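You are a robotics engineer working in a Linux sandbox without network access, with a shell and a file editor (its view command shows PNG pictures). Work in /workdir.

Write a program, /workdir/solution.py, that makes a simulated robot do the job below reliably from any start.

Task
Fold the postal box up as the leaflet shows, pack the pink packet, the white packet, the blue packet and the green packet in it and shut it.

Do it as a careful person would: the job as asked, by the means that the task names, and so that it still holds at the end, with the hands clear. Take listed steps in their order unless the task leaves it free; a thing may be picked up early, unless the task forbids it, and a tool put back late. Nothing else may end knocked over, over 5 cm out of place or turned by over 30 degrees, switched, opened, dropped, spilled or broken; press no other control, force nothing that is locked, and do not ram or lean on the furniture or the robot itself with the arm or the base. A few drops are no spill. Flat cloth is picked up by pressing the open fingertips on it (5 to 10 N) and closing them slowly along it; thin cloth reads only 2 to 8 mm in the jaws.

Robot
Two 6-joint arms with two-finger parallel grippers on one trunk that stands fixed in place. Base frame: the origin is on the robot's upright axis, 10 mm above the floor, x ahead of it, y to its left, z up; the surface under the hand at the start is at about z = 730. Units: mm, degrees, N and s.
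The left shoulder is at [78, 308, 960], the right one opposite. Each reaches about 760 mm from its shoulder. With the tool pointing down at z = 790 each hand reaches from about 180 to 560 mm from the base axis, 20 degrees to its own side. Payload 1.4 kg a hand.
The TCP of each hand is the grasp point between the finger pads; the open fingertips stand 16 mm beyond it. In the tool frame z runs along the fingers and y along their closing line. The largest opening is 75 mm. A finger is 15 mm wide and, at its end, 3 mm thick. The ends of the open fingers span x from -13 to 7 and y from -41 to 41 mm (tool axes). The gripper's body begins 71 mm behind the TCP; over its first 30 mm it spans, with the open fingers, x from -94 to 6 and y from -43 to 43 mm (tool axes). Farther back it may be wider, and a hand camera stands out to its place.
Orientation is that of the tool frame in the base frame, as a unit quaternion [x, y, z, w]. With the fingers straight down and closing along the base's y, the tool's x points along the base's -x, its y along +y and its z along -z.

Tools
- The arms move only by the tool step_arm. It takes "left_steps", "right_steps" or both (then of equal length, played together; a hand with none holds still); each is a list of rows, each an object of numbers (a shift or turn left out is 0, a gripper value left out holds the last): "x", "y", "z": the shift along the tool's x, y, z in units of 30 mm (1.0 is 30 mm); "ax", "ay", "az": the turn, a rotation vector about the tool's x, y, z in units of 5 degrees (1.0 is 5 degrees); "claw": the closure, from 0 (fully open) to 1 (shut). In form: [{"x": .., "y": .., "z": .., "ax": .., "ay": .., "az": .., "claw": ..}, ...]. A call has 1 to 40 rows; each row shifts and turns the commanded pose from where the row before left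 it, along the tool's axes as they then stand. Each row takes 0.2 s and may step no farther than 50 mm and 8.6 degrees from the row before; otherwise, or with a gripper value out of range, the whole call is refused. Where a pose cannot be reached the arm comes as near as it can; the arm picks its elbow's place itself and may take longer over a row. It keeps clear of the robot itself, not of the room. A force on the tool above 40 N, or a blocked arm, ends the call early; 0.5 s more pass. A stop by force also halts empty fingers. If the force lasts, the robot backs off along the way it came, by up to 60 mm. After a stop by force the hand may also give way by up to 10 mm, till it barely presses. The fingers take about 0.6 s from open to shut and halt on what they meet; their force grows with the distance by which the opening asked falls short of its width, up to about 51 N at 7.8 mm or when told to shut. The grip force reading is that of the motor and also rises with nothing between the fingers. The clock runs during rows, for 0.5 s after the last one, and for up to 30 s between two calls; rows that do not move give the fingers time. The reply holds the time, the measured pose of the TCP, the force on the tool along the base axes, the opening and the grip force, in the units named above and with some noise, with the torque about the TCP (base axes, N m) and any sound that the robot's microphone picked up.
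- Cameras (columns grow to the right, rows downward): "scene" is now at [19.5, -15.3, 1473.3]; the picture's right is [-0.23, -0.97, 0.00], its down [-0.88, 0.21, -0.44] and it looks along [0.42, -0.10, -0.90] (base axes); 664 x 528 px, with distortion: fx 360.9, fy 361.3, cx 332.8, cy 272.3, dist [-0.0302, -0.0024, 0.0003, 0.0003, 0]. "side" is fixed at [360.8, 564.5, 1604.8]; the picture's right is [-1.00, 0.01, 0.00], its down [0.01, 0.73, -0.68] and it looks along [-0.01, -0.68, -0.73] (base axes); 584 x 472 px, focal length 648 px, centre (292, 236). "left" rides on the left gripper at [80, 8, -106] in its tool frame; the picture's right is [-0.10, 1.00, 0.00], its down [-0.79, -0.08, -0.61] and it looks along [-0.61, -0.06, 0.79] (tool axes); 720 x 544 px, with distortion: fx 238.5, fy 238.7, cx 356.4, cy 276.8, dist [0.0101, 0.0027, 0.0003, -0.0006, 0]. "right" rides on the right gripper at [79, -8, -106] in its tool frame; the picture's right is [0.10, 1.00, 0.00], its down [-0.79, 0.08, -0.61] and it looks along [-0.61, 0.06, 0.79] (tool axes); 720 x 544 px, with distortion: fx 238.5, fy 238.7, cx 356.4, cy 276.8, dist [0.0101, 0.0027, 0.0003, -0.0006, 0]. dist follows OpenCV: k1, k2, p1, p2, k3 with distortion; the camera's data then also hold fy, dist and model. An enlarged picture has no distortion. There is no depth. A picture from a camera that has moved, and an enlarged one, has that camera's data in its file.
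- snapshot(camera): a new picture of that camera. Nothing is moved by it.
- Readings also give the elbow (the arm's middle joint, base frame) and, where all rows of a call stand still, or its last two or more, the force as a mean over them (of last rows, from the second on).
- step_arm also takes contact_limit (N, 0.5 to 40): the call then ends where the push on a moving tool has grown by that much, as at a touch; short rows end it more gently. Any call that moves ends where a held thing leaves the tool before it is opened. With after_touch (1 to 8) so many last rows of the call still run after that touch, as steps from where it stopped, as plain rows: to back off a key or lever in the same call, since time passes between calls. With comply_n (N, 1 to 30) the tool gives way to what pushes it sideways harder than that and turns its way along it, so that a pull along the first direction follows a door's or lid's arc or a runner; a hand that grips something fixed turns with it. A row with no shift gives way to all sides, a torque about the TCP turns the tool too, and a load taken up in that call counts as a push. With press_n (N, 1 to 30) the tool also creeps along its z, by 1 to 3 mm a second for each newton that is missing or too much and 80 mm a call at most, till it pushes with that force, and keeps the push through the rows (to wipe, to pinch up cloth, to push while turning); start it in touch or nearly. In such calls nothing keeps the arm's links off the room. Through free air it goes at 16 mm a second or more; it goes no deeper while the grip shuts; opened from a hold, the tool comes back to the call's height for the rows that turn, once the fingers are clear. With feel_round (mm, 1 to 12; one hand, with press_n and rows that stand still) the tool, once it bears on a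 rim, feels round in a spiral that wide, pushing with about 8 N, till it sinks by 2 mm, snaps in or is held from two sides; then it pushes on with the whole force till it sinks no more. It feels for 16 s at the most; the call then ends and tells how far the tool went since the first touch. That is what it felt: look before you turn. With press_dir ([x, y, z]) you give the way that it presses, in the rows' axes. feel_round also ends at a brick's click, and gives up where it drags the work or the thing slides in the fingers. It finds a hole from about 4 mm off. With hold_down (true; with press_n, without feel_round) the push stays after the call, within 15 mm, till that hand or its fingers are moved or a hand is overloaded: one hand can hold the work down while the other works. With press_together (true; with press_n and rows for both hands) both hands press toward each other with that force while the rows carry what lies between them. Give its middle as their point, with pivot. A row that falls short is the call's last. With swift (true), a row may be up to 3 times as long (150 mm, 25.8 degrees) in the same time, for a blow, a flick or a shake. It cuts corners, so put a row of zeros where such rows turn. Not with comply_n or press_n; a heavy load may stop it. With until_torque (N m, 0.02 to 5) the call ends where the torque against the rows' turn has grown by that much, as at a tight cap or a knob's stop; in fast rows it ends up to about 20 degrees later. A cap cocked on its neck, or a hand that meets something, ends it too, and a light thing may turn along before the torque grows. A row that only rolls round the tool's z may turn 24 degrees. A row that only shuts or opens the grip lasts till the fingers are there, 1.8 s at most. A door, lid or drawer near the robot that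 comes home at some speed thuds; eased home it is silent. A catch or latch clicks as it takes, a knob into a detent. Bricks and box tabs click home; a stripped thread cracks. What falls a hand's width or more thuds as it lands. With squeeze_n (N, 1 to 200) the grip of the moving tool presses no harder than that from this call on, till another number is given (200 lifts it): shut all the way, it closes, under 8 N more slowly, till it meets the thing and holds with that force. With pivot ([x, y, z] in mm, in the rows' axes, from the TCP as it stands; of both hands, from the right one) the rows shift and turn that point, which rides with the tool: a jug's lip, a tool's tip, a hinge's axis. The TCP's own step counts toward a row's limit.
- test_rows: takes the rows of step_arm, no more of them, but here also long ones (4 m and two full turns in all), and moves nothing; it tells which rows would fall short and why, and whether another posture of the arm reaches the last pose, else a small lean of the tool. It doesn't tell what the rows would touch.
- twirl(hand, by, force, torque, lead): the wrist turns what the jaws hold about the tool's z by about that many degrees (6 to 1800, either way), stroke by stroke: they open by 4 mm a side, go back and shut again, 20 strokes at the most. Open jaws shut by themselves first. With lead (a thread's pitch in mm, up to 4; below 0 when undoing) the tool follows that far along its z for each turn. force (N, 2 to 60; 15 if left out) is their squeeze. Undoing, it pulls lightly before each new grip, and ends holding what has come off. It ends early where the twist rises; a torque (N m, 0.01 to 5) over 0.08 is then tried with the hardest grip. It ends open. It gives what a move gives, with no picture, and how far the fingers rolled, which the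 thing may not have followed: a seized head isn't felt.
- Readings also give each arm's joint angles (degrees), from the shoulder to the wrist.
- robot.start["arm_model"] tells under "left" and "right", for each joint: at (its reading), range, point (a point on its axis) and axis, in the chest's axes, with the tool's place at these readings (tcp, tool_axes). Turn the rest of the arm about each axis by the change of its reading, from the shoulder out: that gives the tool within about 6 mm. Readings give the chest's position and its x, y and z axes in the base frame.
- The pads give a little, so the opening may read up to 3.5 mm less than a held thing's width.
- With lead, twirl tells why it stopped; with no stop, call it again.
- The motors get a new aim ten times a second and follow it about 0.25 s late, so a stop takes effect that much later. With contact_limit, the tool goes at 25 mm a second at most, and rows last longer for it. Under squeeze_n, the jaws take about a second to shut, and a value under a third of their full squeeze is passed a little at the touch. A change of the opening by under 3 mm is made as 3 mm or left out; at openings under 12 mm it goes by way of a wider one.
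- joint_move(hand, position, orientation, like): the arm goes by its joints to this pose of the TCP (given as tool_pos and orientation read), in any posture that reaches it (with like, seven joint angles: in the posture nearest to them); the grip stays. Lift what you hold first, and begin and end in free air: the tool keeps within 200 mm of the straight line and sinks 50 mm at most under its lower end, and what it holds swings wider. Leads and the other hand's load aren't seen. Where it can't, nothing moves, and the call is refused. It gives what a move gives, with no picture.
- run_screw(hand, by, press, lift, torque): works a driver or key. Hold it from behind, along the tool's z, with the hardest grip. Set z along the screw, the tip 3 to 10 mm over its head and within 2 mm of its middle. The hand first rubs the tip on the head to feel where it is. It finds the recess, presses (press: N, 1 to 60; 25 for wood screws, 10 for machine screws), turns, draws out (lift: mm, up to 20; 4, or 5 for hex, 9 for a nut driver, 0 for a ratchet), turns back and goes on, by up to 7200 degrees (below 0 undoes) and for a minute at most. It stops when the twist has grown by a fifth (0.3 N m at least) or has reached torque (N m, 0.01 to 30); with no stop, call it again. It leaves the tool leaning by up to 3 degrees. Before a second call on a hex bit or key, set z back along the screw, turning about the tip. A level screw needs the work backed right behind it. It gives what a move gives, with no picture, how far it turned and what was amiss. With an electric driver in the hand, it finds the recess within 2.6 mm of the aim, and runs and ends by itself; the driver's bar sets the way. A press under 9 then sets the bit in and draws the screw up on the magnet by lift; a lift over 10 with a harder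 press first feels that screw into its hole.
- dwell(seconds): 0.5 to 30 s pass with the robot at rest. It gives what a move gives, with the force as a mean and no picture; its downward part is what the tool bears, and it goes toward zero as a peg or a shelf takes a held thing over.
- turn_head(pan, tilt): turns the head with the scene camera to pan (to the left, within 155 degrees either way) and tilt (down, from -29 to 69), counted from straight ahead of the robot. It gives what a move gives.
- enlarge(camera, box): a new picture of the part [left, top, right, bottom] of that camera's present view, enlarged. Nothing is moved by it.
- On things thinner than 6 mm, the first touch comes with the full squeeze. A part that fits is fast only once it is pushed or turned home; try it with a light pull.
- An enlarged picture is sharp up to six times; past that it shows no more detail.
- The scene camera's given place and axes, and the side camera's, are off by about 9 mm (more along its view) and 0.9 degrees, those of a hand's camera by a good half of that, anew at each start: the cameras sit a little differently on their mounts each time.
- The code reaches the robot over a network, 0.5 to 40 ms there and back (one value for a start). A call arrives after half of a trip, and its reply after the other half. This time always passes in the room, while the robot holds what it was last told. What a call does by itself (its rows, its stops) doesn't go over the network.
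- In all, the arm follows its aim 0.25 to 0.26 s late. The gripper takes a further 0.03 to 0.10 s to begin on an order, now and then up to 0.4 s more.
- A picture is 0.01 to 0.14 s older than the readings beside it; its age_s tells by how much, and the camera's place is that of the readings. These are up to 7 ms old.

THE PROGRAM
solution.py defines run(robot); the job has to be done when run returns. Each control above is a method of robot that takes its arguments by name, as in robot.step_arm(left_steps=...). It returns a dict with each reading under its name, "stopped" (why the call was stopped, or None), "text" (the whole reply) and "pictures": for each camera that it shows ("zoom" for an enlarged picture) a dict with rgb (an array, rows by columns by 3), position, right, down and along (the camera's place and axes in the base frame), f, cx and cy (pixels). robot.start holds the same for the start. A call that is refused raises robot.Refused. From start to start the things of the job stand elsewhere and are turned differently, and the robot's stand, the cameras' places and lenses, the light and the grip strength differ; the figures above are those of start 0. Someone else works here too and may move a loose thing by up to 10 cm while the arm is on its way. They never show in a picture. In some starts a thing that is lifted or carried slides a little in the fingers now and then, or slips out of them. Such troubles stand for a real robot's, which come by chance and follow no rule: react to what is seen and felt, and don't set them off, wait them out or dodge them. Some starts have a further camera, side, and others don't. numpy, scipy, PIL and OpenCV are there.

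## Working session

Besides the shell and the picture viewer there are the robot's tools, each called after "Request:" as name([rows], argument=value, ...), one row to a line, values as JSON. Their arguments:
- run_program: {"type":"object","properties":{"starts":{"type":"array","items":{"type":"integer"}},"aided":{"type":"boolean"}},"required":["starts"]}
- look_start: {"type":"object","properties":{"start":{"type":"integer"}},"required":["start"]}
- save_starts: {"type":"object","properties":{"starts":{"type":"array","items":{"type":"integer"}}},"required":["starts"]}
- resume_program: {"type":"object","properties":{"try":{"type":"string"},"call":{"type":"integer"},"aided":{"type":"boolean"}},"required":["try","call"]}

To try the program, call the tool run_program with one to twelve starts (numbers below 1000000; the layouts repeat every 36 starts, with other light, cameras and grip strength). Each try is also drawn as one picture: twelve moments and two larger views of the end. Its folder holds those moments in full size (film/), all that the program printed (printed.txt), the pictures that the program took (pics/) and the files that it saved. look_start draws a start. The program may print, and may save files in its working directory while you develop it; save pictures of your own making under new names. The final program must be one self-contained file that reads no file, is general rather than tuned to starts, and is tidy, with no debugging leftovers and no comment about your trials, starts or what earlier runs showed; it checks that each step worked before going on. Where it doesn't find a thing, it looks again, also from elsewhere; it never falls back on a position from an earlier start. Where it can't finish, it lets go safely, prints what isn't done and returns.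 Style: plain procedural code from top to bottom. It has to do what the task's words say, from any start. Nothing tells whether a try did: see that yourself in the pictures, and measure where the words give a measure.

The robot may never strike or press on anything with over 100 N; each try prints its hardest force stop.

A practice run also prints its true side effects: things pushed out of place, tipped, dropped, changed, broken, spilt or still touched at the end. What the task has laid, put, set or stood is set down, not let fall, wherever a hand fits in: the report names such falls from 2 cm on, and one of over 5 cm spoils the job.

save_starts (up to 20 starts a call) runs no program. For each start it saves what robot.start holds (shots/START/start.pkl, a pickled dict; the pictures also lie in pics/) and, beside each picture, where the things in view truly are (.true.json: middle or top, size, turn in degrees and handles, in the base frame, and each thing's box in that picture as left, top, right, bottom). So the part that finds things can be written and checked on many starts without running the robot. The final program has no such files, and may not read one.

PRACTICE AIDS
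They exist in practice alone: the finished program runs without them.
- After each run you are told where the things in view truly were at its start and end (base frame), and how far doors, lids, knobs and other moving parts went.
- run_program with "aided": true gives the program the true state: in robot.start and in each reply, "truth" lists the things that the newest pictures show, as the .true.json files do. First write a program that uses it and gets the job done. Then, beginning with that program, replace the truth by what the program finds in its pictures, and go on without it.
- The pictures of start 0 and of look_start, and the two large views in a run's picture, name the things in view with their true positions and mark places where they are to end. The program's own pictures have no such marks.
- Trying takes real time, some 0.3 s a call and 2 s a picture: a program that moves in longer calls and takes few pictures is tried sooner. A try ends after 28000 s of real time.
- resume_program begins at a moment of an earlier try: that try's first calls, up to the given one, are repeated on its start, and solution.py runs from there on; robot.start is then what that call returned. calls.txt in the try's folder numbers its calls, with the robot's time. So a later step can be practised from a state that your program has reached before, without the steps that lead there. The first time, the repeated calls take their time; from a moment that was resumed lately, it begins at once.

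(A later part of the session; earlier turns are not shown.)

```bash
cd /workdir && ls && ls dev && wc -l src/* dev/src/* 2>/dev/null; cat dev/whole.py; cat dev/dryall
```

```text
dev
pics
runs
shots
solution.py
src
start0
a.png
b.png
base0.py
build.py
c.png
cal25.pkl
cal25b.pkl
do
dry.py
dryall
e_.py
ed.py
exp.py
fakesurvey.py
h_fold_earpush.py
h_fold_hook.py
harness.py
hinges.py
k_job_earpush.py
kin0.py
looks.py
m0.png
m1.png
m2.png
mont.py
o
ortho.py
ov.py
ov2.py
q_.py
rect.py
s
src_063
src_088
src_090
src_094
src_098
src_108
src_109
steps.py
summ.py
sv_0.pkl
sv_1.pkl
sv_10.pkl
sv_11.pkl
sv_12.pkl
sv_13.pkl
sv_14.pkl
sv_15.pkl
sv_16.pkl
sv_17.pkl
sv_18.pkl
sv_19.pkl
sv_2.pkl
sv_20.pkl
sv_21.pkl
sv_22.pkl
sv_23.pkl
sv_24.pkl
sv_25.pkl
sv_26.pkl
sv_27.pkl
sv_28.pkl
sv_29.pkl
sv_3.pkl
sv_30.pkl
sv_31.pkl
sv_32.pkl
sv_33.pkl
sv_34.pkl
sv_35.pkl
sv_4.pkl
sv_5.pkl
sv_6.pkl
sv_7.pkl
sv_8.pkl
sv_9.pkl
t.py
t1.py
t2.py
t3.py
t_back.py
t_calls.py
t_find.py
t_folds.py
t_hold.py
t_jump.py
t_map.py
t_pk.py
t_roll.py
tr.py
vis0.py
whole.py
x.py
y.py
   184 src/a_geometry.py
   105 src/b_box.py
   199 src/c_camera.py
   133 src/d_move.py
   291 src/e_room.py
   236 src/f_start.py
   539 src/h_fold.py
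   147 src/i_pack.py
   179 src/j_arrange.py
   211 src/k_job.py
  2224 total
exec(open('/workdir/dev/harness.py').read())
def run(robot): job(robot)
#!/bin/bash
cd /workdir; export OMP_NUM_THREADS=1 OPENBLAS_NUM_THREADS=1
echo "$@" | xargs -n1 -P2 timeout 500 python3 dev/dry.py L 2>&1 | sort -n | tail -40
```

```bash
cd /workdir && cat dev/harness.py; cat dev/build.py
```

```text
# dev harness: loads src/*.py into one namespace, logs calls, checkpoints state
import glob,pickle,os,sys,time,copy
import numpy as np
np.set_printoptions(precision=1,suppress=True,linewidth=200)
for _f in sorted(glob.glob('/workdir/src/[a-z]_*.py')): exec(compile(open(_f).read(),_f,'exec'))
_out=[None]
def log(*a):
    a=[round(float(x),1) if isinstance(x,(float,np.floating)) else x for x in a]
    if _out[0]: print(f"[{S['robot'].n}]",*a,file=_out[0],flush=True)
    else: print(*a)
class Log:
    def __init__(s,robot,n=0):
        s.r=robot;s.start=robot.start;s.Refused=robot.Refused;s.n=n;s.truth=robot.start.get('truth');s.folds={};s.box=None
        s.f=open('log.pkl','wb');pickle.dump((n,'start',{},robot.start),s.f)
    def __getattr__(s,n):
        def f(**k):
            s.n+=1
            r=getattr(s.r,n)(**k);pickle.dump((s.n,n,k,r),s.f);s.f.flush();s.truth=r.get('truth')
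            s.folds.update(truefolds(s.truth or []));s.box=truebox(s.truth or []) or s.box
            for l in r['text'].split('\n'):
                if 'sound' in l or 'click' in l or 'heard' in l or 'short' in l: log('TEXT',l)
            return r
        return f
def readlog(p):
    out=[]
    with open(rundir(p)+'/log.pkl','rb') as f:
        while True:
            try: out.append(pickle.load(f))
            except EOFError: return out
def rundir(p):
    r,s=p if isinstance(p,tuple) else (p,'*')
    return glob.glob(f'/workdir/runs/{int(r):03d}_start{s}')[0]
def checkpoint(name):
    pickle.dump((S['robot'].n,{k:v for k,v in S.items() if k!='robot'}),open(f'ck_{name}.pkl','wb'));log('CHECKPOINT',name)
def load(run,name):
    n,st=pickle.load(open(f'{rundir(run)}/ck_{name}.pkl','rb'));S.update(st);S['trace']=0;S.setdefault('unsure',set());S['shunned']=[];S['doubts']=0;'spots' in st or 'clear' not in st or mkspots();S.setdefault('seen',dict(S['folds']));S.setdefault('pictures',pickle.load(open('/workdir/shots/25/start.pkl','rb'))['pictures']);return n
def begin(robot,run=None,name=None):
    _out[0]=open('o.txt','w')
    n=load(run,name) if run else 0
    S['robot']=Log(robot,n)
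    return S['robot']
NAMES={'front wall':'front','wall top':'top','inner wall':'inner','back wall':'back','lid flap':'flap','left lid wing':'left wing','right lid wing':'right wing'}
def truefolds(things):
    return {NAMES.get(t['name'][11:],t['name'][11:]):t['now'] for t in things if 'now' in t and t['name'].startswith('postal box')}
def truebox(things):
    t=[t for t in things if t['name']=='postal box']
    return (t[0]['centre'],t[0]['yaw']-90,t[0]['tilt']) if t else None
def zoom(at,half=110):
    pic=S['scene_picture'];x,y=to_pixels(pic,carry(inv(S['scene']),at)).astype(int).tolist()
    return S['robot'].enlarge(camera='scene',box=[x-half,y-int(half*.79),x+half,y+int(half*.79)])
def tell(msg='',cam=None):
    r=S['robot'].snapshot(camera=cam) if cam else zoom(carry(S['box'],[-30,0,40]),130)
    log(msg,truebox(r['truth']),sf(truefolds(r['truth'])))
    return r
DOWN=turn(1,180)
def ori(heading,lean,side=0,roll=0):
    # box frame; fingers lean toward heading by lean; roll 0: camera side faces heading
    return turn(2,heading)@turn(1,-lean)@turn(0,side)@turn(0,180)@turn(2,roll)
def at(p,R): return S['box']@shift(np.array(p,float))@R
def here(h): return (inv(S['box'])@tip_pose(h))[:3,3]
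def jm(h,q):
    if np.shape(q)==(4,4): q=tip_joints(h,q)
    assert joint_room(q)>-8,q
    a=S['want'][h];n=int(np.abs(q-a).max()/6)+1
    follow(h,np.linspace(a,q,n+1)[1:])
def st(h,m=''): log(m,h,'tip',here(h),'want',(inv(S['box'])@tip_pose(h,S['want'][h]))[:3,3],'dq',S['q'][h]-S['want'][h],'F',S['box'][:3,:3].T@S['reply'][h+'_ft_force'],S['width'][h],S['reply'][h+'_finger_force'])
PARK=np.array([-45,10,80,80,90,0.])
def bf(*f): return S['box'][:3,:3]@f
def sync(r):
    c,yaw,_=truebox(r['truth']);S['box']=flat_pose(c[0],c[1],yaw)
def truth_state(things):
    S.setdefault('folds',{n:0. for n in CREASES});S.setdefault('packets',{});S.setdefault('obstacles',[])
    S['folds'].update(truefolds(things))
    if truebox(things): c,yaw,_=truebox(things);S['box']=flat_pose(c[0],c[1],yaw)
    for t in things:
        if t['name']=='packet':
            n=min(PACKETS,key=lambda n:norm(np.sort(PACKETS[n])-np.sort(t['size'])));S['packets'][n]=flat_pose(*t['centre'][:2],t['yaw'])
def true_leaflet(t):
    F=flat_pose(*t['centre'][:2],t['yaw'])
    if F[:2,1]@F[:2,3]<0: F=F@turn(2,180)
    return [(F@shift(0,-96,0)@turn(0,60)@shift(0,152,-60),(210,152,60))]
def see(msg=''):
    r=tell(msg);truth_state(r['truth'])
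def sidez(half=120,at=(0,0,40)):
    x,y=to_pixels(S['side_picture'],carry(inv(S['side'])@S['box'],at)).astype(int).tolist()
    return S['robot'].enlarge(camera='side',box=[max(x-half,0),max(0,y-int(half*.8)),min(x+half,583),min(471,y+int(half*.8))])
def felt(h):
    q=S['q'][h];J=np.array([force_lead(h,q[None],f)[0] for f in np.eye(3)]).T
    w=1/np.array([.3,.8,.7,.5,.5,.5])
    return S['box'][:3,:3].T@np.linalg.lstsq(J*w[:,None],(aimed_joints(h)-q)*w,rcond=None)[0]
def trace(move,i):
    if S.get('trace'):
        h=move['hand'];t=S['robot'].truth or [];f=truefolds(t);b=truebox(t)
        R=lambda v:' '.join(f'{x:.0f}' for x in v)
        log(i,' '.join(f"{short(k)} {v[i]:.0f}/{f.get(k,np.nan):.0f}" for k,v in move['folds'].items()),' '.join(f'{short(k)} {f.get(k,np.nan):.0f}' for k in S.get('watch',())),'| err',R(here(h)-move['tips'][i][:3,3]),'| F',R(felt(h)),'w',R([S['width'][h],S['reply'][h+'_finger_force']]),'| box',R(flat_numbers(inv(S['box'])@S['T']@flat_pose(*b[0][:2],b[1]))) if b else '',b and b[2])
def short(k): return ''.join(w[0] for w in k.split()).upper() if ' ' in k else k
def sf(f): return ' '.join(f'{short(k)} {f[k]:.0f}' for k in CREASES if abs(f.get(k,0))>.6)
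def seeall(msg=''):
    for p,h in (((100,0,30),70),((-100,0,30),70),((-115,0,10),25),((-250,0,30),70)):
        try: truth_state(sidez(h,p)['truth'])
        except Exception as e: pass
    log(msg,flat_numbers(S['box']),sf(S['folds']))
def spantrace(move,roll,width):
    if S.get('trace'):
        h=move['hand'];t=S['robot'].truth or [];f=truefolds(t);b=truebox(t)
        R=lambda v:' '.join(f'{x:.0f}' for x in v)
        T=inv(S['box']@move['bearing'])@tip_pose(h)@inv(move['lie'])@shift(0,-S['width'][h]/2,0)
        log(' '.join(f"{short(k)} {f.get(k,np.nan):.0f}" for k in list(move['folds'])+list(S.get('watch',()))),'| roll',R([roll,unmotion(T)[3]]),'at',R(T[:3,3]),'| F',R(move['bearing'][:3,:3].T@felt(h)),'w',R([width,S['width'][h],S['reply'][h+'_finger_force']]),'| box',R(flat_numbers(inv(S['box'])@S['T']@flat_pose(*b[0][:2],b[1]))) if b else '')
def why(moves,holds=None):
    from collections import Counter
    for h in SIDE:
        ms=within_reach(h,moves,240);ok=with_room(ms);c=Counter()
        for m in ms[:60]:
            balls=robot_balls(h,m['path'],m['widths']);near=balls[...,4:,:];out=[]
            g={k:block_gaps(near,*b) for k,b in work_blocks(S['box']@m.get('boxes',EYE),m.get('folds')).items()};g['table']=near[...,2]-near[...,3]
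            for k,x in g.items():
                out.append((1.5*x[:,:BODY-4].min()-3,k+' body'))
                if k not in m['touch']: out.append((3*x[:,BODY-4:].min()-3,k+' finger'))
            for k,b in zip(('plate','mast','leaflet'),trunk_blocks()+S['obstacles']): out.append((block_gaps(near,*b).min()-8,k))
            if min(out)[0]<12: c[min(out)[1]]+=1
        log('why',h,'reach',len(ms),'top',ms and round(ms[0]['score']),'room',len(ok),'best',ok and round(max(m['score']+m['spare'] for m in ok)),dict(c),'holds',holds and len(with_room(within_reach(OTHER[h],holds,300))))
def dry(s,name='end'): S.update(pickle.load(open(f'/tmp/dry/{s}/ck_{name}.pkl','rb'))[1])
def seeback():
    # back fold from the lid's true middle
    for p in ((-230,0,50),(-130,0,130)):
        t=sidez(40,p)['truth'];truth_state(t)
        for x in t:
            if x['name']=='postal box lid':
                c=carry(inv(S['box']),np.array(x['centre'])-(0,0,S['table_z']));a=np.arange(-5,110,.5)
                P=(crease_frame('lid',{'back':a})@(0,86.5,0,1))[:,:3];S['folds']['back']=a[norm(P-c,axis=1).argmin()];log('back',S['folds']['back'],'lid',S['folds']['lid']);return
def history(run,*names):
    last=None
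    for n,c,k,r in readlog(run):
        f=truefolds(r.get('truth') or []);v=tuple(round(f[x]) if x in f else None for x in names)
        if v!=last and any(x is not None for x in v): print(n,c[:4],''.join(x[0] for x in k if x.endswith('_steps')),*['-' if x is None else x for x in v],end=' | ');last=v
    print()
def rejoin(robot,run,name,call):
    # resume at a moment without a checkpoint
    robot=begin(robot,run,name);robot.n=call
    if robot.start['truth']:
        take_readings(robot.start);S['want']=dict(S['q']);S['aim']={h:read_tcp(robot.start,h) for h in SIDE};S['unsure']=set(SIDE)
    seeall();park(*SIDE);return robot
def towto(*p):
    tow(choose(tow_moves(['front','left side','right side'],between(EYE,inv(S['box'])@flat_pose(*p),40,10))));park(*SIDE);see()

def gather(names):
    box=S['robot'].box
    return dict(S['robot'].folds),box and S.get('T',EYE)@flat_pose(*box[0][:2],box[1])
def true_look(picture,moved,more):
    if S['robot'].start.get('truth') is None: S['tl']=({},None,moved);return
    got,box=gather(moved);S['tl']=(got,box,moved)
    with open('looks.pkl','ab') as f: pickle.dump(dict(n=S['robot'].n,picture=picture,more=more,moved=moved,scene=S['scene'],box=S['box'],folds=dict(S['folds']),packets=dict(S['packets']),true=got,truebox=box),f)
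    if S.get('cheat',0): S['folds'].update({k:v for k,v in got.items() if k in moved or abs(v-S['folds'][k])>3})
def after_look(agreement,share):
    got,box,moved=S.pop('tl')
    pickle.dump((S['robot'].n,{k:v for k,v in S.items() if k!='robot'}),open(f'ck_{S["robot"].n}.pkl','wb'))
    log('look',flat_numbers(S['box']).round(),'err',box is not None and flat_numbers(inv(box)@S['box']),f'{agreement:.2f} {share:.2f}',' '.join(f"{short(k)} {S['folds'][k]:.0f}/{got.get(k,np.nan):.0f}" for k in CREASES if k in moved or abs(got.get(k,np.nan)-S['folds'][k])>4))

def job(robot,run=None,name=None,first=0,last=99):
    # steps: 0 sides, 1-4 ears, 5 front, 6 parts, 7 back, 8-11 pack, 12 lid
    robot=begin(robot,run,name);t=time.time()
    try:
        if not run: survey(robot);checkpoint('cal')
        for i,(w,f) in enumerate(list_steps()):
            if first<=i<=last: S['shunned']=[];f();checkpoint(f's{i}');log('DONE',i,w,round(time.time()-t))
    except (GiveUp,robot.Refused) as e: log('GIVEUP',e);checkpoint('end')
def rep(m,h):
    if S.get('trace'): log(m,S['width'][h],'z',here(h)[2],'tilt',round(np.degrees(np.arcsin(-(inv(S['box'])@tip_pose(h))[0,2]))),'F',felt(h).round(),*[S['robot'].folds.get(k) for k in ('front','top','inner')],S['clicks'],S['robot'].box[2])
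def mkspots():
    q=S['q'];S['q']=dict.fromkeys(SIDE,PARKED);spots = MAP[(S["table"] > 50) & (S["clear"] > 49) & (MAP[..., 0] > 230)]
    S["spots"] = spots[sight_gaps(S.get("scene",shift(20,-15,740)), spots, BODY) > 12];S['q']=q;return spots
# builds the self-contained program: python3 dev/build.py [out]
import glob,re,sys
t='\n\n'.join(open(f).read() for f in sorted(glob.glob('/workdir/src/[a-z]_*.py')))
out=[l for l in t.split('\n') if not re.match(r'\s*(if .*: )?(log|rep|trace|spantrace|true_look|after_look|checkpoint)\(',l) and 'gather(' not in l]
t=re.sub(r'S\.get\("tries", (\d+)\)',r'\1','\n'.join(out))
t=t.replace('''    ok = np.isfinite(path).all() and follow(''','''    return np.isfinite(path).all() and follow(''').replace('\n    return ok\n','\n')
compile(t,'s','exec');open(sys.argv[1] if len(sys.argv)>1 else '/workdir/solution.py','w').write(t)
print(len(t.split('\n')),'lines',[w for w in ('truth','log(','here(','trace(') if re.search(r'(?<![\w.])'+re.escape(w),t)])
```

```bash
cd /workdir && cat src/a_geometry.py src/b_box.py src/d_move.py
```

```text
import re
from contextlib import suppress
from functools import partial
from itertools import cycle, product

import cv2
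import numpy as np
from scipy import ndimage
from scipy.optimize import differential_evolution, least_squares
from scipy.spatial.distance import cdist
from scipy.spatial.transform import Rotation

inv = np.linalg.inv
norm = np.linalg.norm
EYE = np.eye(4)

# What the program knows at present: readings, calibration, the box and its surroundings.
S = {}


class GiveUp(Exception):
    """A step cannot be done."""


# ---------------------------------------------------------------- rigid transforms

def turn(axis, degrees):
    """4x4 turn(s) about coordinate axis 0, 1 or 2."""
    a = np.radians(degrees)
    m = np.zeros(np.shape(a) + (4, 4)) + EYE
    i, j = (axis + 1) % 3, (axis + 2) % 3
    m[..., i, i] = m[..., j, j] = np.cos(a)
    m[..., j, i] = np.sin(a)
    m[..., i, j] = -np.sin(a)
    return m


def shift(*xyz):
    """4x4 shift(s), from three numbers or an array of vectors."""
    v = np.asarray(xyz if len(xyz) == 3 else xyz[0], float)
    m = np.zeros(v.shape[:-1] + (4, 4)) + EYE
    m[..., :3, 3] = v
    return m


def motion(x):
    """4x4 from a shift and a rotation vector in degrees."""
    m = shift(x[:3])
    m[:3, :3] = cv2.Rodrigues(np.radians(np.asarray(x[3:6], float)))[0]
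    return m


def unmotion(m):
    return np.r_[m[:3, 3], np.degrees(Rotation.from_matrix(m[:3, :3]).as_rotvec())]


def carry(m, points):
    """Points under one transform, or under each of several."""
    return np.asarray(points, float) @ np.swapaxes(m[..., :3, :3], -1, -2) + (m[:3, 3] if m.ndim == 2 else m[..., None, :3, 3])


def unit(v):
    v = np.asarray(v, float)
    return v / (norm(v, axis=-1, keepdims=True) + 1e-9)


def flat_pose(x, y, yaw):
    return shift(np.stack([x, y, 0 * x], -1)) @ turn(2, yaw)


def flat_numbers(m):
    return np.array([m[0, 3], m[1, 3], np.degrees(np.arctan2(m[1, 0], m[0, 0]))])


def grid(*axes):
    return np.stack(np.meshgrid(*axes, indexing="ij"), -1).reshape(-1, len(axes)).astype(float)


def between(a, b, step, turn_step=6.0):
    """Poses along the straight line from a (left out) to b."""
    spin = unmotion(inv(a) @ b)[3:]
    way = b[:3, 3] - a[:3, 3]
    n = int(max(norm(way) / step, norm(spin) / turn_step)) + 1
    return [shift(way * k / n) @ a @ motion(np.r_[0, 0, 0, spin * k / n]) for k in range(1, n + 1)]


# ---------------------------------------------------------------- the arms

SIDE = {"left": 1, "right": -1}
OTHER = {"left": "right", "right": "left"}
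JOINT_LOW = np.array([-148, -88, 2, -88, 2, -118.0])
JOINT_HIGH = np.array([173, 118, 175, 88, 178, 118.0])
TOOL = shift(166.3, 0, -44) @ turn(1, 90)
TIP = shift(0, 0, 14)


def arm_frames(hand, q):
    """Frames of the six links and of the TCP, counted from the arm's foot."""
    s = SIDE[hand]
    q = np.asarray(q, float)
    frames = [turn(2, -s * q[..., 0])]
    for link in (shift(20, 0, 0) @ turn(1, q[..., 1]),
                 shift(0, 0, 264) @ turn(1, q[..., 2] - 90),
                 shift(245, 0, 60) @ turn(1, q[..., 3]),
                 shift(74, 0, 0) @ turn(2, s * (q[..., 4] - 90)),
                 turn(0, -s * q[..., 5]), TOOL):
        frames.append(frames[-1] @ link)
    return frames


def arm_joints(hand, tcp):
    """Joint angles for TCP pose(s) counted from the arm's foot; NaN where out of reach."""
    s = SIDE[hand]
    wrist = tcp @ inv(TOOL)
    x, y, z = np.moveaxis(wrist[..., :3, 3], -1, 0)
    swing = np.degrees(np.arctan2(y, x))
    m = turn(2, -swing) @ wrist
    yaw = np.arcsin(np.clip(m[..., 1, 0], -1, 1))
    pitch = np.arctan2(-m[..., 2, 0], m[..., 0, 0])
    roll = np.arctan2(-m[..., 1, 2], m[..., 1, 1])
    out = np.hypot(x, y) - 20 - 74 * np.cos(pitch)
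    up = z + 74 * np.sin(pitch)
    fore = np.hypot(245, 60)
    c = (out ** 2 + up ** 2 - 264 ** 2 - fore ** 2) / (2 * 264 * fore)
    bend = np.arccos(np.where(np.abs(c) < 1, c, np.nan))
    shoulder = np.degrees(np.arctan2(out, up) - np.arctan2(fore * np.sin(bend), 264 + fore * c))
    elbow = np.degrees(bend + np.arctan2(60, 245))
    return np.stack([-s * swing, shoulder, elbow, np.degrees(pitch) - shoulder - elbow + 90,
                     90 + s * np.degrees(yaw), -s * np.degrees(roll)], -1)


def foot(hand):
    return shift(60, 300 * SIDE[hand], 960)


def weight_torques(hand, q):
    """Rough torque (N m) of the arm's own weight on each joint."""
    f = arm_frames(hand, q)
    masses = [(1, 1.3, (0, 0, 132)), (2, 1.0, (122, 0, 30)), (3, 0.45, (74, 0, 0)),
              (4, 0.35, (10, 0, 0)), (5, 0.6, (75, 0, -10))]
    torques = np.zeros(np.shape(q))
    for link, mass, centre in masses:
        at = f[link] @ np.r_[centre, 1]
        for j in range(1, min(link, 4) + 1):
            axis = f[j][..., :3, 1] if j < 4 else SIDE[hand] * f[j][..., :3, 2]
            lever = at[..., :3] - f[j][..., :3, 3]
            torques[..., j] += 0.00981 * mass * (axis[..., 1] * lever[..., 0] - axis[..., 0] * lever[..., 1])
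    return torques


# An arm's calibration: its foot (6), joint offsets (6), sag per N m (6), camera mount (6).
CAL_MEAN = np.r_[np.zeros(12), 0, 0.05, 0.04, 0.35, 0.9, 0, np.zeros(6)]
CAL_SPREAD = np.r_[12, 12, 15, 1, 1, 1.5, 0.01, 1, 1, 2.5, 2.5, 3,
                   0.001, 0.02, 0.03, 0.2, 0.5, 0.001, 3, 3, 6, 0.4, 0.4, 0.4]


def true_foot(hand, cal):
    return shift(0, 0, -S["table_z"]) @ foot(hand) @ motion(cal[:6])


def true_frames(hand, q, cal=None):
    """Link and TCP frames in the table frame, for joint readings q."""
    cal = S["cal"][hand] if cal is None else cal
    base = true_foot(hand, cal)
    return [base @ f for f in arm_frames(hand, q + cal[6:12] + cal[12:18] * weight_torques(hand, q))]


def tip_pose(hand, q=None):
    """Pose of the point midway between the fingertips, in the table frame."""
    return true_frames(hand, S["q"][hand] if q is None else q)[-1] @ TIP


def tip_joints(hand, tip):
    """Joint readings at which the fingertips truly have the given pose(s)."""
    cal = S["cal"][hand]
    q = arm_joints(hand, inv(true_foot(hand, cal)) @ np.asarray(tip) @ inv(TIP)) - cal[6:12]
    return q - cal[12:18] * weight_torques(hand, q)


def joint_room(q):
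    """Degrees left to the nearest joint limit (a stretched elbow counts as one)."""
    low = JOINT_LOW + [0, 0, 20, 0, 15, 0]
    high = JOINT_HIGH - [0, 0, 0, 0, 15, 0]
    return np.nan_to_num(np.minimum(q - low, high - q), nan=-99).min(-1)
# ---------------------------------------------------------------- the box

# Box frame: origin under the middle of the floor, x to the front wall, y to the right side, z up.
CARD = 3.0
PACKETS = {"pink": (70, 44, 26), "white": (72, 42, 19), "blue": (66, 46, 21), "green": (68, 42, 28)}
CREASED = {"front": 36, "top": 52, "inner": 18}
SPRUNG = {"front": 50, "top": 55, "inner": 50}
LOCKED = {"front": 90, "top": 78, "inner": 102, "left side": 89, "right side": 89, "left front ear": 90, "right front ear": 90}


def mirrored(half):
    return half + [(x, -y) for x, y in half[::-1]]


def list_panels():
    """name: (parent, point on the crease, way from the crease outward, outline in the flat blank)."""
    panels = {
        "floor": (None, None, None, mirrored([(91.6, 106.5), (-91.6, 106.5)])),
        "front": ("floor", (91.6, 0), (1, 0), mirrored([(139.6, 108), (91.6, 108)])),
        "top": ("front", (139.6, 0), (1, 0), mirrored([(146.4, 103.6), (139.6, 104)])),
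        "inner": ("top", (146.4, 0), (1, 0), mirrored([(192.6, 41.5), (195.5, 43), (195.5, 75), (192.6, 76.5),
                                                       (192.6, 100.8), (146.4, 103.6)])),
        "back": ("floor", (-91.6, 0), (-1, 0), mirrored([(-91.6, 106.5), (-139.6, 106.5)])),
        "lid": ("back", (-139.6, 0), (-1, 0), mirrored([(-139.6, 102.5), (-312.5, 102.5)])),
        "flap": ("lid", (-312.5, 0), (-1, 0), mirrored([(-312.5, 97.4), (-352.3, 85.4)])),
    }
    for s, name in ((1, "right "), (-1, "left ")):
        for part, parent, crease, way, outline in (
                ("side", "floor", (0, 106.5), (0, 1),
                 [(88.2, 106.5), (88.2, 154.5), (-88.2, 154.5), (-88.2, 106.5)]),
                ("front ear", name + "side", (88.2, 131), (1, 0),
                 [(88.2, 110), (148.2, 110), (148.2, 142.5), (128.4, 152.5), (88.2, 152.5)]),
                ("back ear", name + "side", (-88.2, 131), (-1, 0),
                 [(-88.2, 152.5), (-123.4, 152.5), (-143.5, 142.5), (-143.5, 110), (-88.2, 110)]),
                ("wing", "lid", (-226, 102.1), (0, 1),
                 [(-145, 102.5), (-146.8, 109.3), (-155.7, 121.3), (-170.7, 132.2), (-189.5, 142),
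                  (-290.3, 142), (-305.8, 102.5)])):
            panels[name + part] = (parent, (crease[0], s * crease[1]), (way[0], s * way[1]),
                                   [(x, s * y) for x, y in outline][::s])
    return panels


PANELS = list_panels()
# A crease's frame in the flat blank: x along it, y out across its panel, z toward the box's inside.
CREASES = {name: shift(*at, CARD / 2) @ turn(2, np.degrees(np.arctan2(way[1], way[0])) - 90)
           for name, (parent, at, way, _) in PANELS.items() if parent}


def crease_turn(name, degrees):
    return CREASES[name] @ turn(0, degrees) @ inv(CREASES[name])


def panel_poses(box, folds):
    """For each panel, the transform from the flat blank to where the panel now is."""
    poses = {"floor": box}
    for name, (parent, _, _, _) in PANELS.items():
        if parent:
            poses[name] = poses[parent] @ crease_turn(name, folds.get(name, 0.0))
    return poses


def crease_frame(name, folds=None):
    """The crease's frame in the box frame, turned with its panel."""
    return panel_poses(EYE, {**S["folds"], **(folds or {})})[name] @ CREASES[name]


def pose_stack(box, folds):
    return np.array(list(panel_poses(box, folds).values()))


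def list_edges():
    """Frames along the panels' outlines in the flat blank (x along the edge, y outward), and the panel of each."""
    frames, owners = [], []
    for number, (_, _, _, outline) in enumerate(PANELS.values()):
        corners = np.array(outline, float)
        for a, b in zip(corners, np.roll(corners, -1, 0)):
            length, way = norm(b - a), unit(b - a)
            for t in np.linspace(3, length - 3, int(length / 4)) if length > 9 else []:
                frames.append(shift(*a + way * t, CARD / 2) @ turn(2, np.degrees(np.arctan2(-way[1], -way[0]))))
                owners.append(number)
    return np.array(frames), np.array(owners)


def draw_blank():
    """The number of the panel at each millimetre of the flat blank, from (-400, -200) on."""
    numbers = np.full((400, 640), 255, np.uint8)
    for number, (_, _, _, outline) in enumerate(PANELS.values()):
        cv2.fillPoly(numbers, [np.int32(np.round(np.add(outline, (400, 200))))], number)
    return numbers


EDGES, EDGE_PANEL = list_edges()
BLANK = draw_blank()
OUTLINES = [np.array([np.insert(outline, 2, z, 1) for z in np.linspace(0.3, CARD - 0.3, 4)]) for _, _, _, outline in PANELS.values()]
# Those of the edges that are cut, not creased.
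CUT = BLANK[tuple(np.int32((EDGES @ (0, 1.6, 0, 1))[:, 1::-1] + (200.5, 400.5)).T)] == 255


def panel_hits(poses, points):
    """Where the ray from the origin through each point meets each panel: 1 is at the point, inf is a miss."""
    eye, goals = carry(inv(poses), [(0, 0, 0)]), carry(inv(poses), points)
    share = (CARD / 2 - eye[..., 2]) / (goals[..., 2] - eye[..., 2] + 1e-9)
    x, y = (np.clip(eye[..., i] + share * (goals[..., i] - eye[..., i]) + middle + 0.5, 0, size).astype(int)
            for i, middle, size in ((0, 400, 639), (1, 200, 399)))
    return np.where((BLANK[y, x] == np.arange(len(poses))[:, None]) & (share > 0), share, np.inf)
# ---------------------------------------------------------------- moving

def read_tcp(reply, hand):
    m = shift(reply[hand + "_tool_pos"])
    m[:3, :3] = Rotation.from_quat(reply[hand + "_orientation"]).as_matrix()
    return m


def take_readings(reply):
    """Note joint angles (sharpened by the finer position reading) and openings."""
    S["reply"] = reply
    S["clicks"] = S.get("clicks", 0) + reply["text"].count("click")
    for hand in SIDE:
        q = np.delete(reply[hand + "_joint angles"], 2)
        places = (foot(hand) @ arm_frames(hand, q + np.vstack([np.zeros(6), 0.01 * np.eye(6)]))[-1])[:, :3, 3]
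        slope = (places[1:] - places[0]).T / 0.01
        miss = reply[hand + "_tool_pos"] - places[0]
        S["q"][hand] = q + slope.T @ np.linalg.solve(slope @ slope.T + 2 * np.eye(3), miss)
        S["width"][hand] = reply[hand + "_width"]


ROW_UNITS = {"x": 30, "y": 30, "z": 30, "ax": 5, "ay": 5, "az": 5}


def step_row(a, b):
    return {key: float(value / size) for value, (key, size) in zip(unmotion(inv(a) @ b), ROW_UNITS.items())}


def send(hand, rows, **options):
    """One call for one hand. Gives why it ended early, if it did."""
    reply = S["robot"].step_arm(**{hand + "_steps": rows}, **options)
    take_readings(reply)
    short = re.search(r"out of reach.*?row (\d+).*?short by ([\d.]+) mm and ([\d.]+)", reply["text"])
    stopped = reply["stopped"] or short and short[0]
    if reply["stopped"]:
        S["aim"] = {arm: read_tcp(reply, arm) for arm in SIDE}
        S["unsure"] = set(SIDE)
    elif short:
        steps = np.array([[row.get(key, 0.0) * size for key, size in ROW_UNITS.items()] for row in rows[:int(short[1])]])
        steps[-1] *= max(1 - norm((float(short[2]), 3 * float(short[3]))) / (norm(steps[-1] * (1, 1, 1, 3, 3, 3)) + 1e-6), 0)
        for step in steps:
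            S["aim"][hand] = S["aim"][hand] @ motion(step)
        S["unsure"].add(hand)
    if stopped: log("STOPPED", stopped)
    if stopped and "left the tool" not in stopped:
        S["shunned"].append((hand, S["q"][hand]))
    return stopped


def play(hand, path, jaws=None, carrying=False, **options):
    """Send a hand along a list of joint aims, one row each. False if it was stopped on the way."""
    poses = [S["aim"][hand]]
    for tcp in foot(hand) @ arm_frames(hand, path)[-1]:
        poses += between(poses[-1], tcp, 45, 8)
    grips = [{}] * len(poses)
    if jaws is not None:
        widths = np.interp(np.linspace(0, 1, len(poses)), np.linspace(0, 1, np.size(jaws)), np.ravel(jaws))
        grips = [{"claw": float(np.clip(1 - width / 75, 0, 1))} for width in widths]
    todo = list(zip(poses, grips))[1:]
    resumed = 0
    while todo:
        todo[:1] = [(pose, todo[0][1]) for pose in between(S["aim"][hand], todo[0][0], 46, 8.2)]
        part = todo[:40]
        starts = [S["aim"][hand]] + [pose for pose, _ in part]
        rows = [{**step_row(start, pose), **grip} for start, (pose, grip) in zip(starts, part)]
        stopped = send(hand, rows, **options)
        if not stopped:
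            S["aim"][hand], todo = part[-1][0], todo[40:]
            continue
        # Card that stops touching both fingers also ends a call; that is no reason to give up.
        left_at = re.search(r"row (\d+).*left the tool", stopped)
        resumed += 1
        if carrying or not left_at or resumed > 4:
            return False
        todo = todo[min(int(left_at.group(1)), len(part)) - 1:]
    return True


def aimed_joints(hand):
    return arm_joints(hand, inv(foot(hand)) @ S["aim"][hand])


def aimed_tip(hand):
    return tip_pose(hand, aimed_joints(hand))


# The joints are springs with friction: N m per degree, and degrees that each trails its aim.
STIFFNESS = np.array([1.4, 1.4, 1.4, 0.175, 0.175, 0.175])
TRAIL = np.array([0.25, 0.8, 0.7, 0.45, 0.5, 0.45])
MOST_LEAD = np.array([4, 4, 4, 12, 12, 4])


def force_lead(hand, q, force, spot=(0, 0, 0)):
    """How far the aims must lead joint angles q for the hand to push with force at that spot of it."""
    tips = tip_pose(hand, q[:, None] + np.vstack([np.zeros(6), 0.01 * np.eye(6)]))
    places = tips[..., :3, 3] + (tips[..., :3, :3] * np.reshape(spot, (-1, 1, 1, 3))).sum(-1)
    levers = (places[:, 1:] - places[:, :1]) / np.radians(0.01) / 1000
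    return (levers * np.reshape(force, (-1, 1, 3))).sum(-1) / STIFFNESS


def follow(hand, path, force=(0, 0, 0), spot=(0, 0, 0), lead=0.0, lowest=-np.inf, **options):
    """Take the joints along path, making up for friction, with the fingertips pushing with force.
    Where that aims them below lowest, they push down that much less."""
    path = np.asarray(path)
    change = np.diff(np.vstack([S["want"][hand], path]), axis=0)
    change[0] = path[0] - S["q"][hand]
    aims = path + TRAIL * np.tanh(change / 0.08) + force_lead(hand, path, force, spot) + lead
    if (below := lowest - tip_pose(hand, aims[-1])[2, 3]) > 0:
        easing = force_lead(hand, path, (0, 0, 5), spot)
        aims += easing * below / (tip_pose(hand, aims[-1] + easing[-1]) - tip_pose(hand, aims[-1]))[2, 3]
    if len(aims) == 1:
        aims = np.nan_to_num(np.linspace(aimed_joints(hand) - aims[0], 0, 4)[1:]) + aims
    S["want"][hand] = path[-1]
    done = play(hand, np.clip(aims, JOINT_LOW + 0.5, JOINT_HIGH - 0.5), **options)
    if not done:
        S["want"][hand] = S["q"][hand]
    return done


def slide(hand, tips, step=10.0, force=(0, 0, 0), **options):
    """Take the fingertips in straight lines through the given poses, step mm a row."""
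    poses = [tip_pose(hand, S["want"][hand])]
    for tip in np.reshape(tips, (-1, 4, 4)):
        poses += between(poses[-1], tip, step, min(6.0, step))
    path = tip_joints(hand, poses[1:])
    path = path[np.isfinite(path).all(1)]
    return len(path) > 0 and follow(hand, path, force, **options)


def set_jaws(hand, width, squeeze_n=200):
    for _ in range(3):
        if not send(hand, [{"claw": float(np.clip(1 - width / 75, 0, 1))}, {}], squeeze_n=squeeze_n):
            break
```

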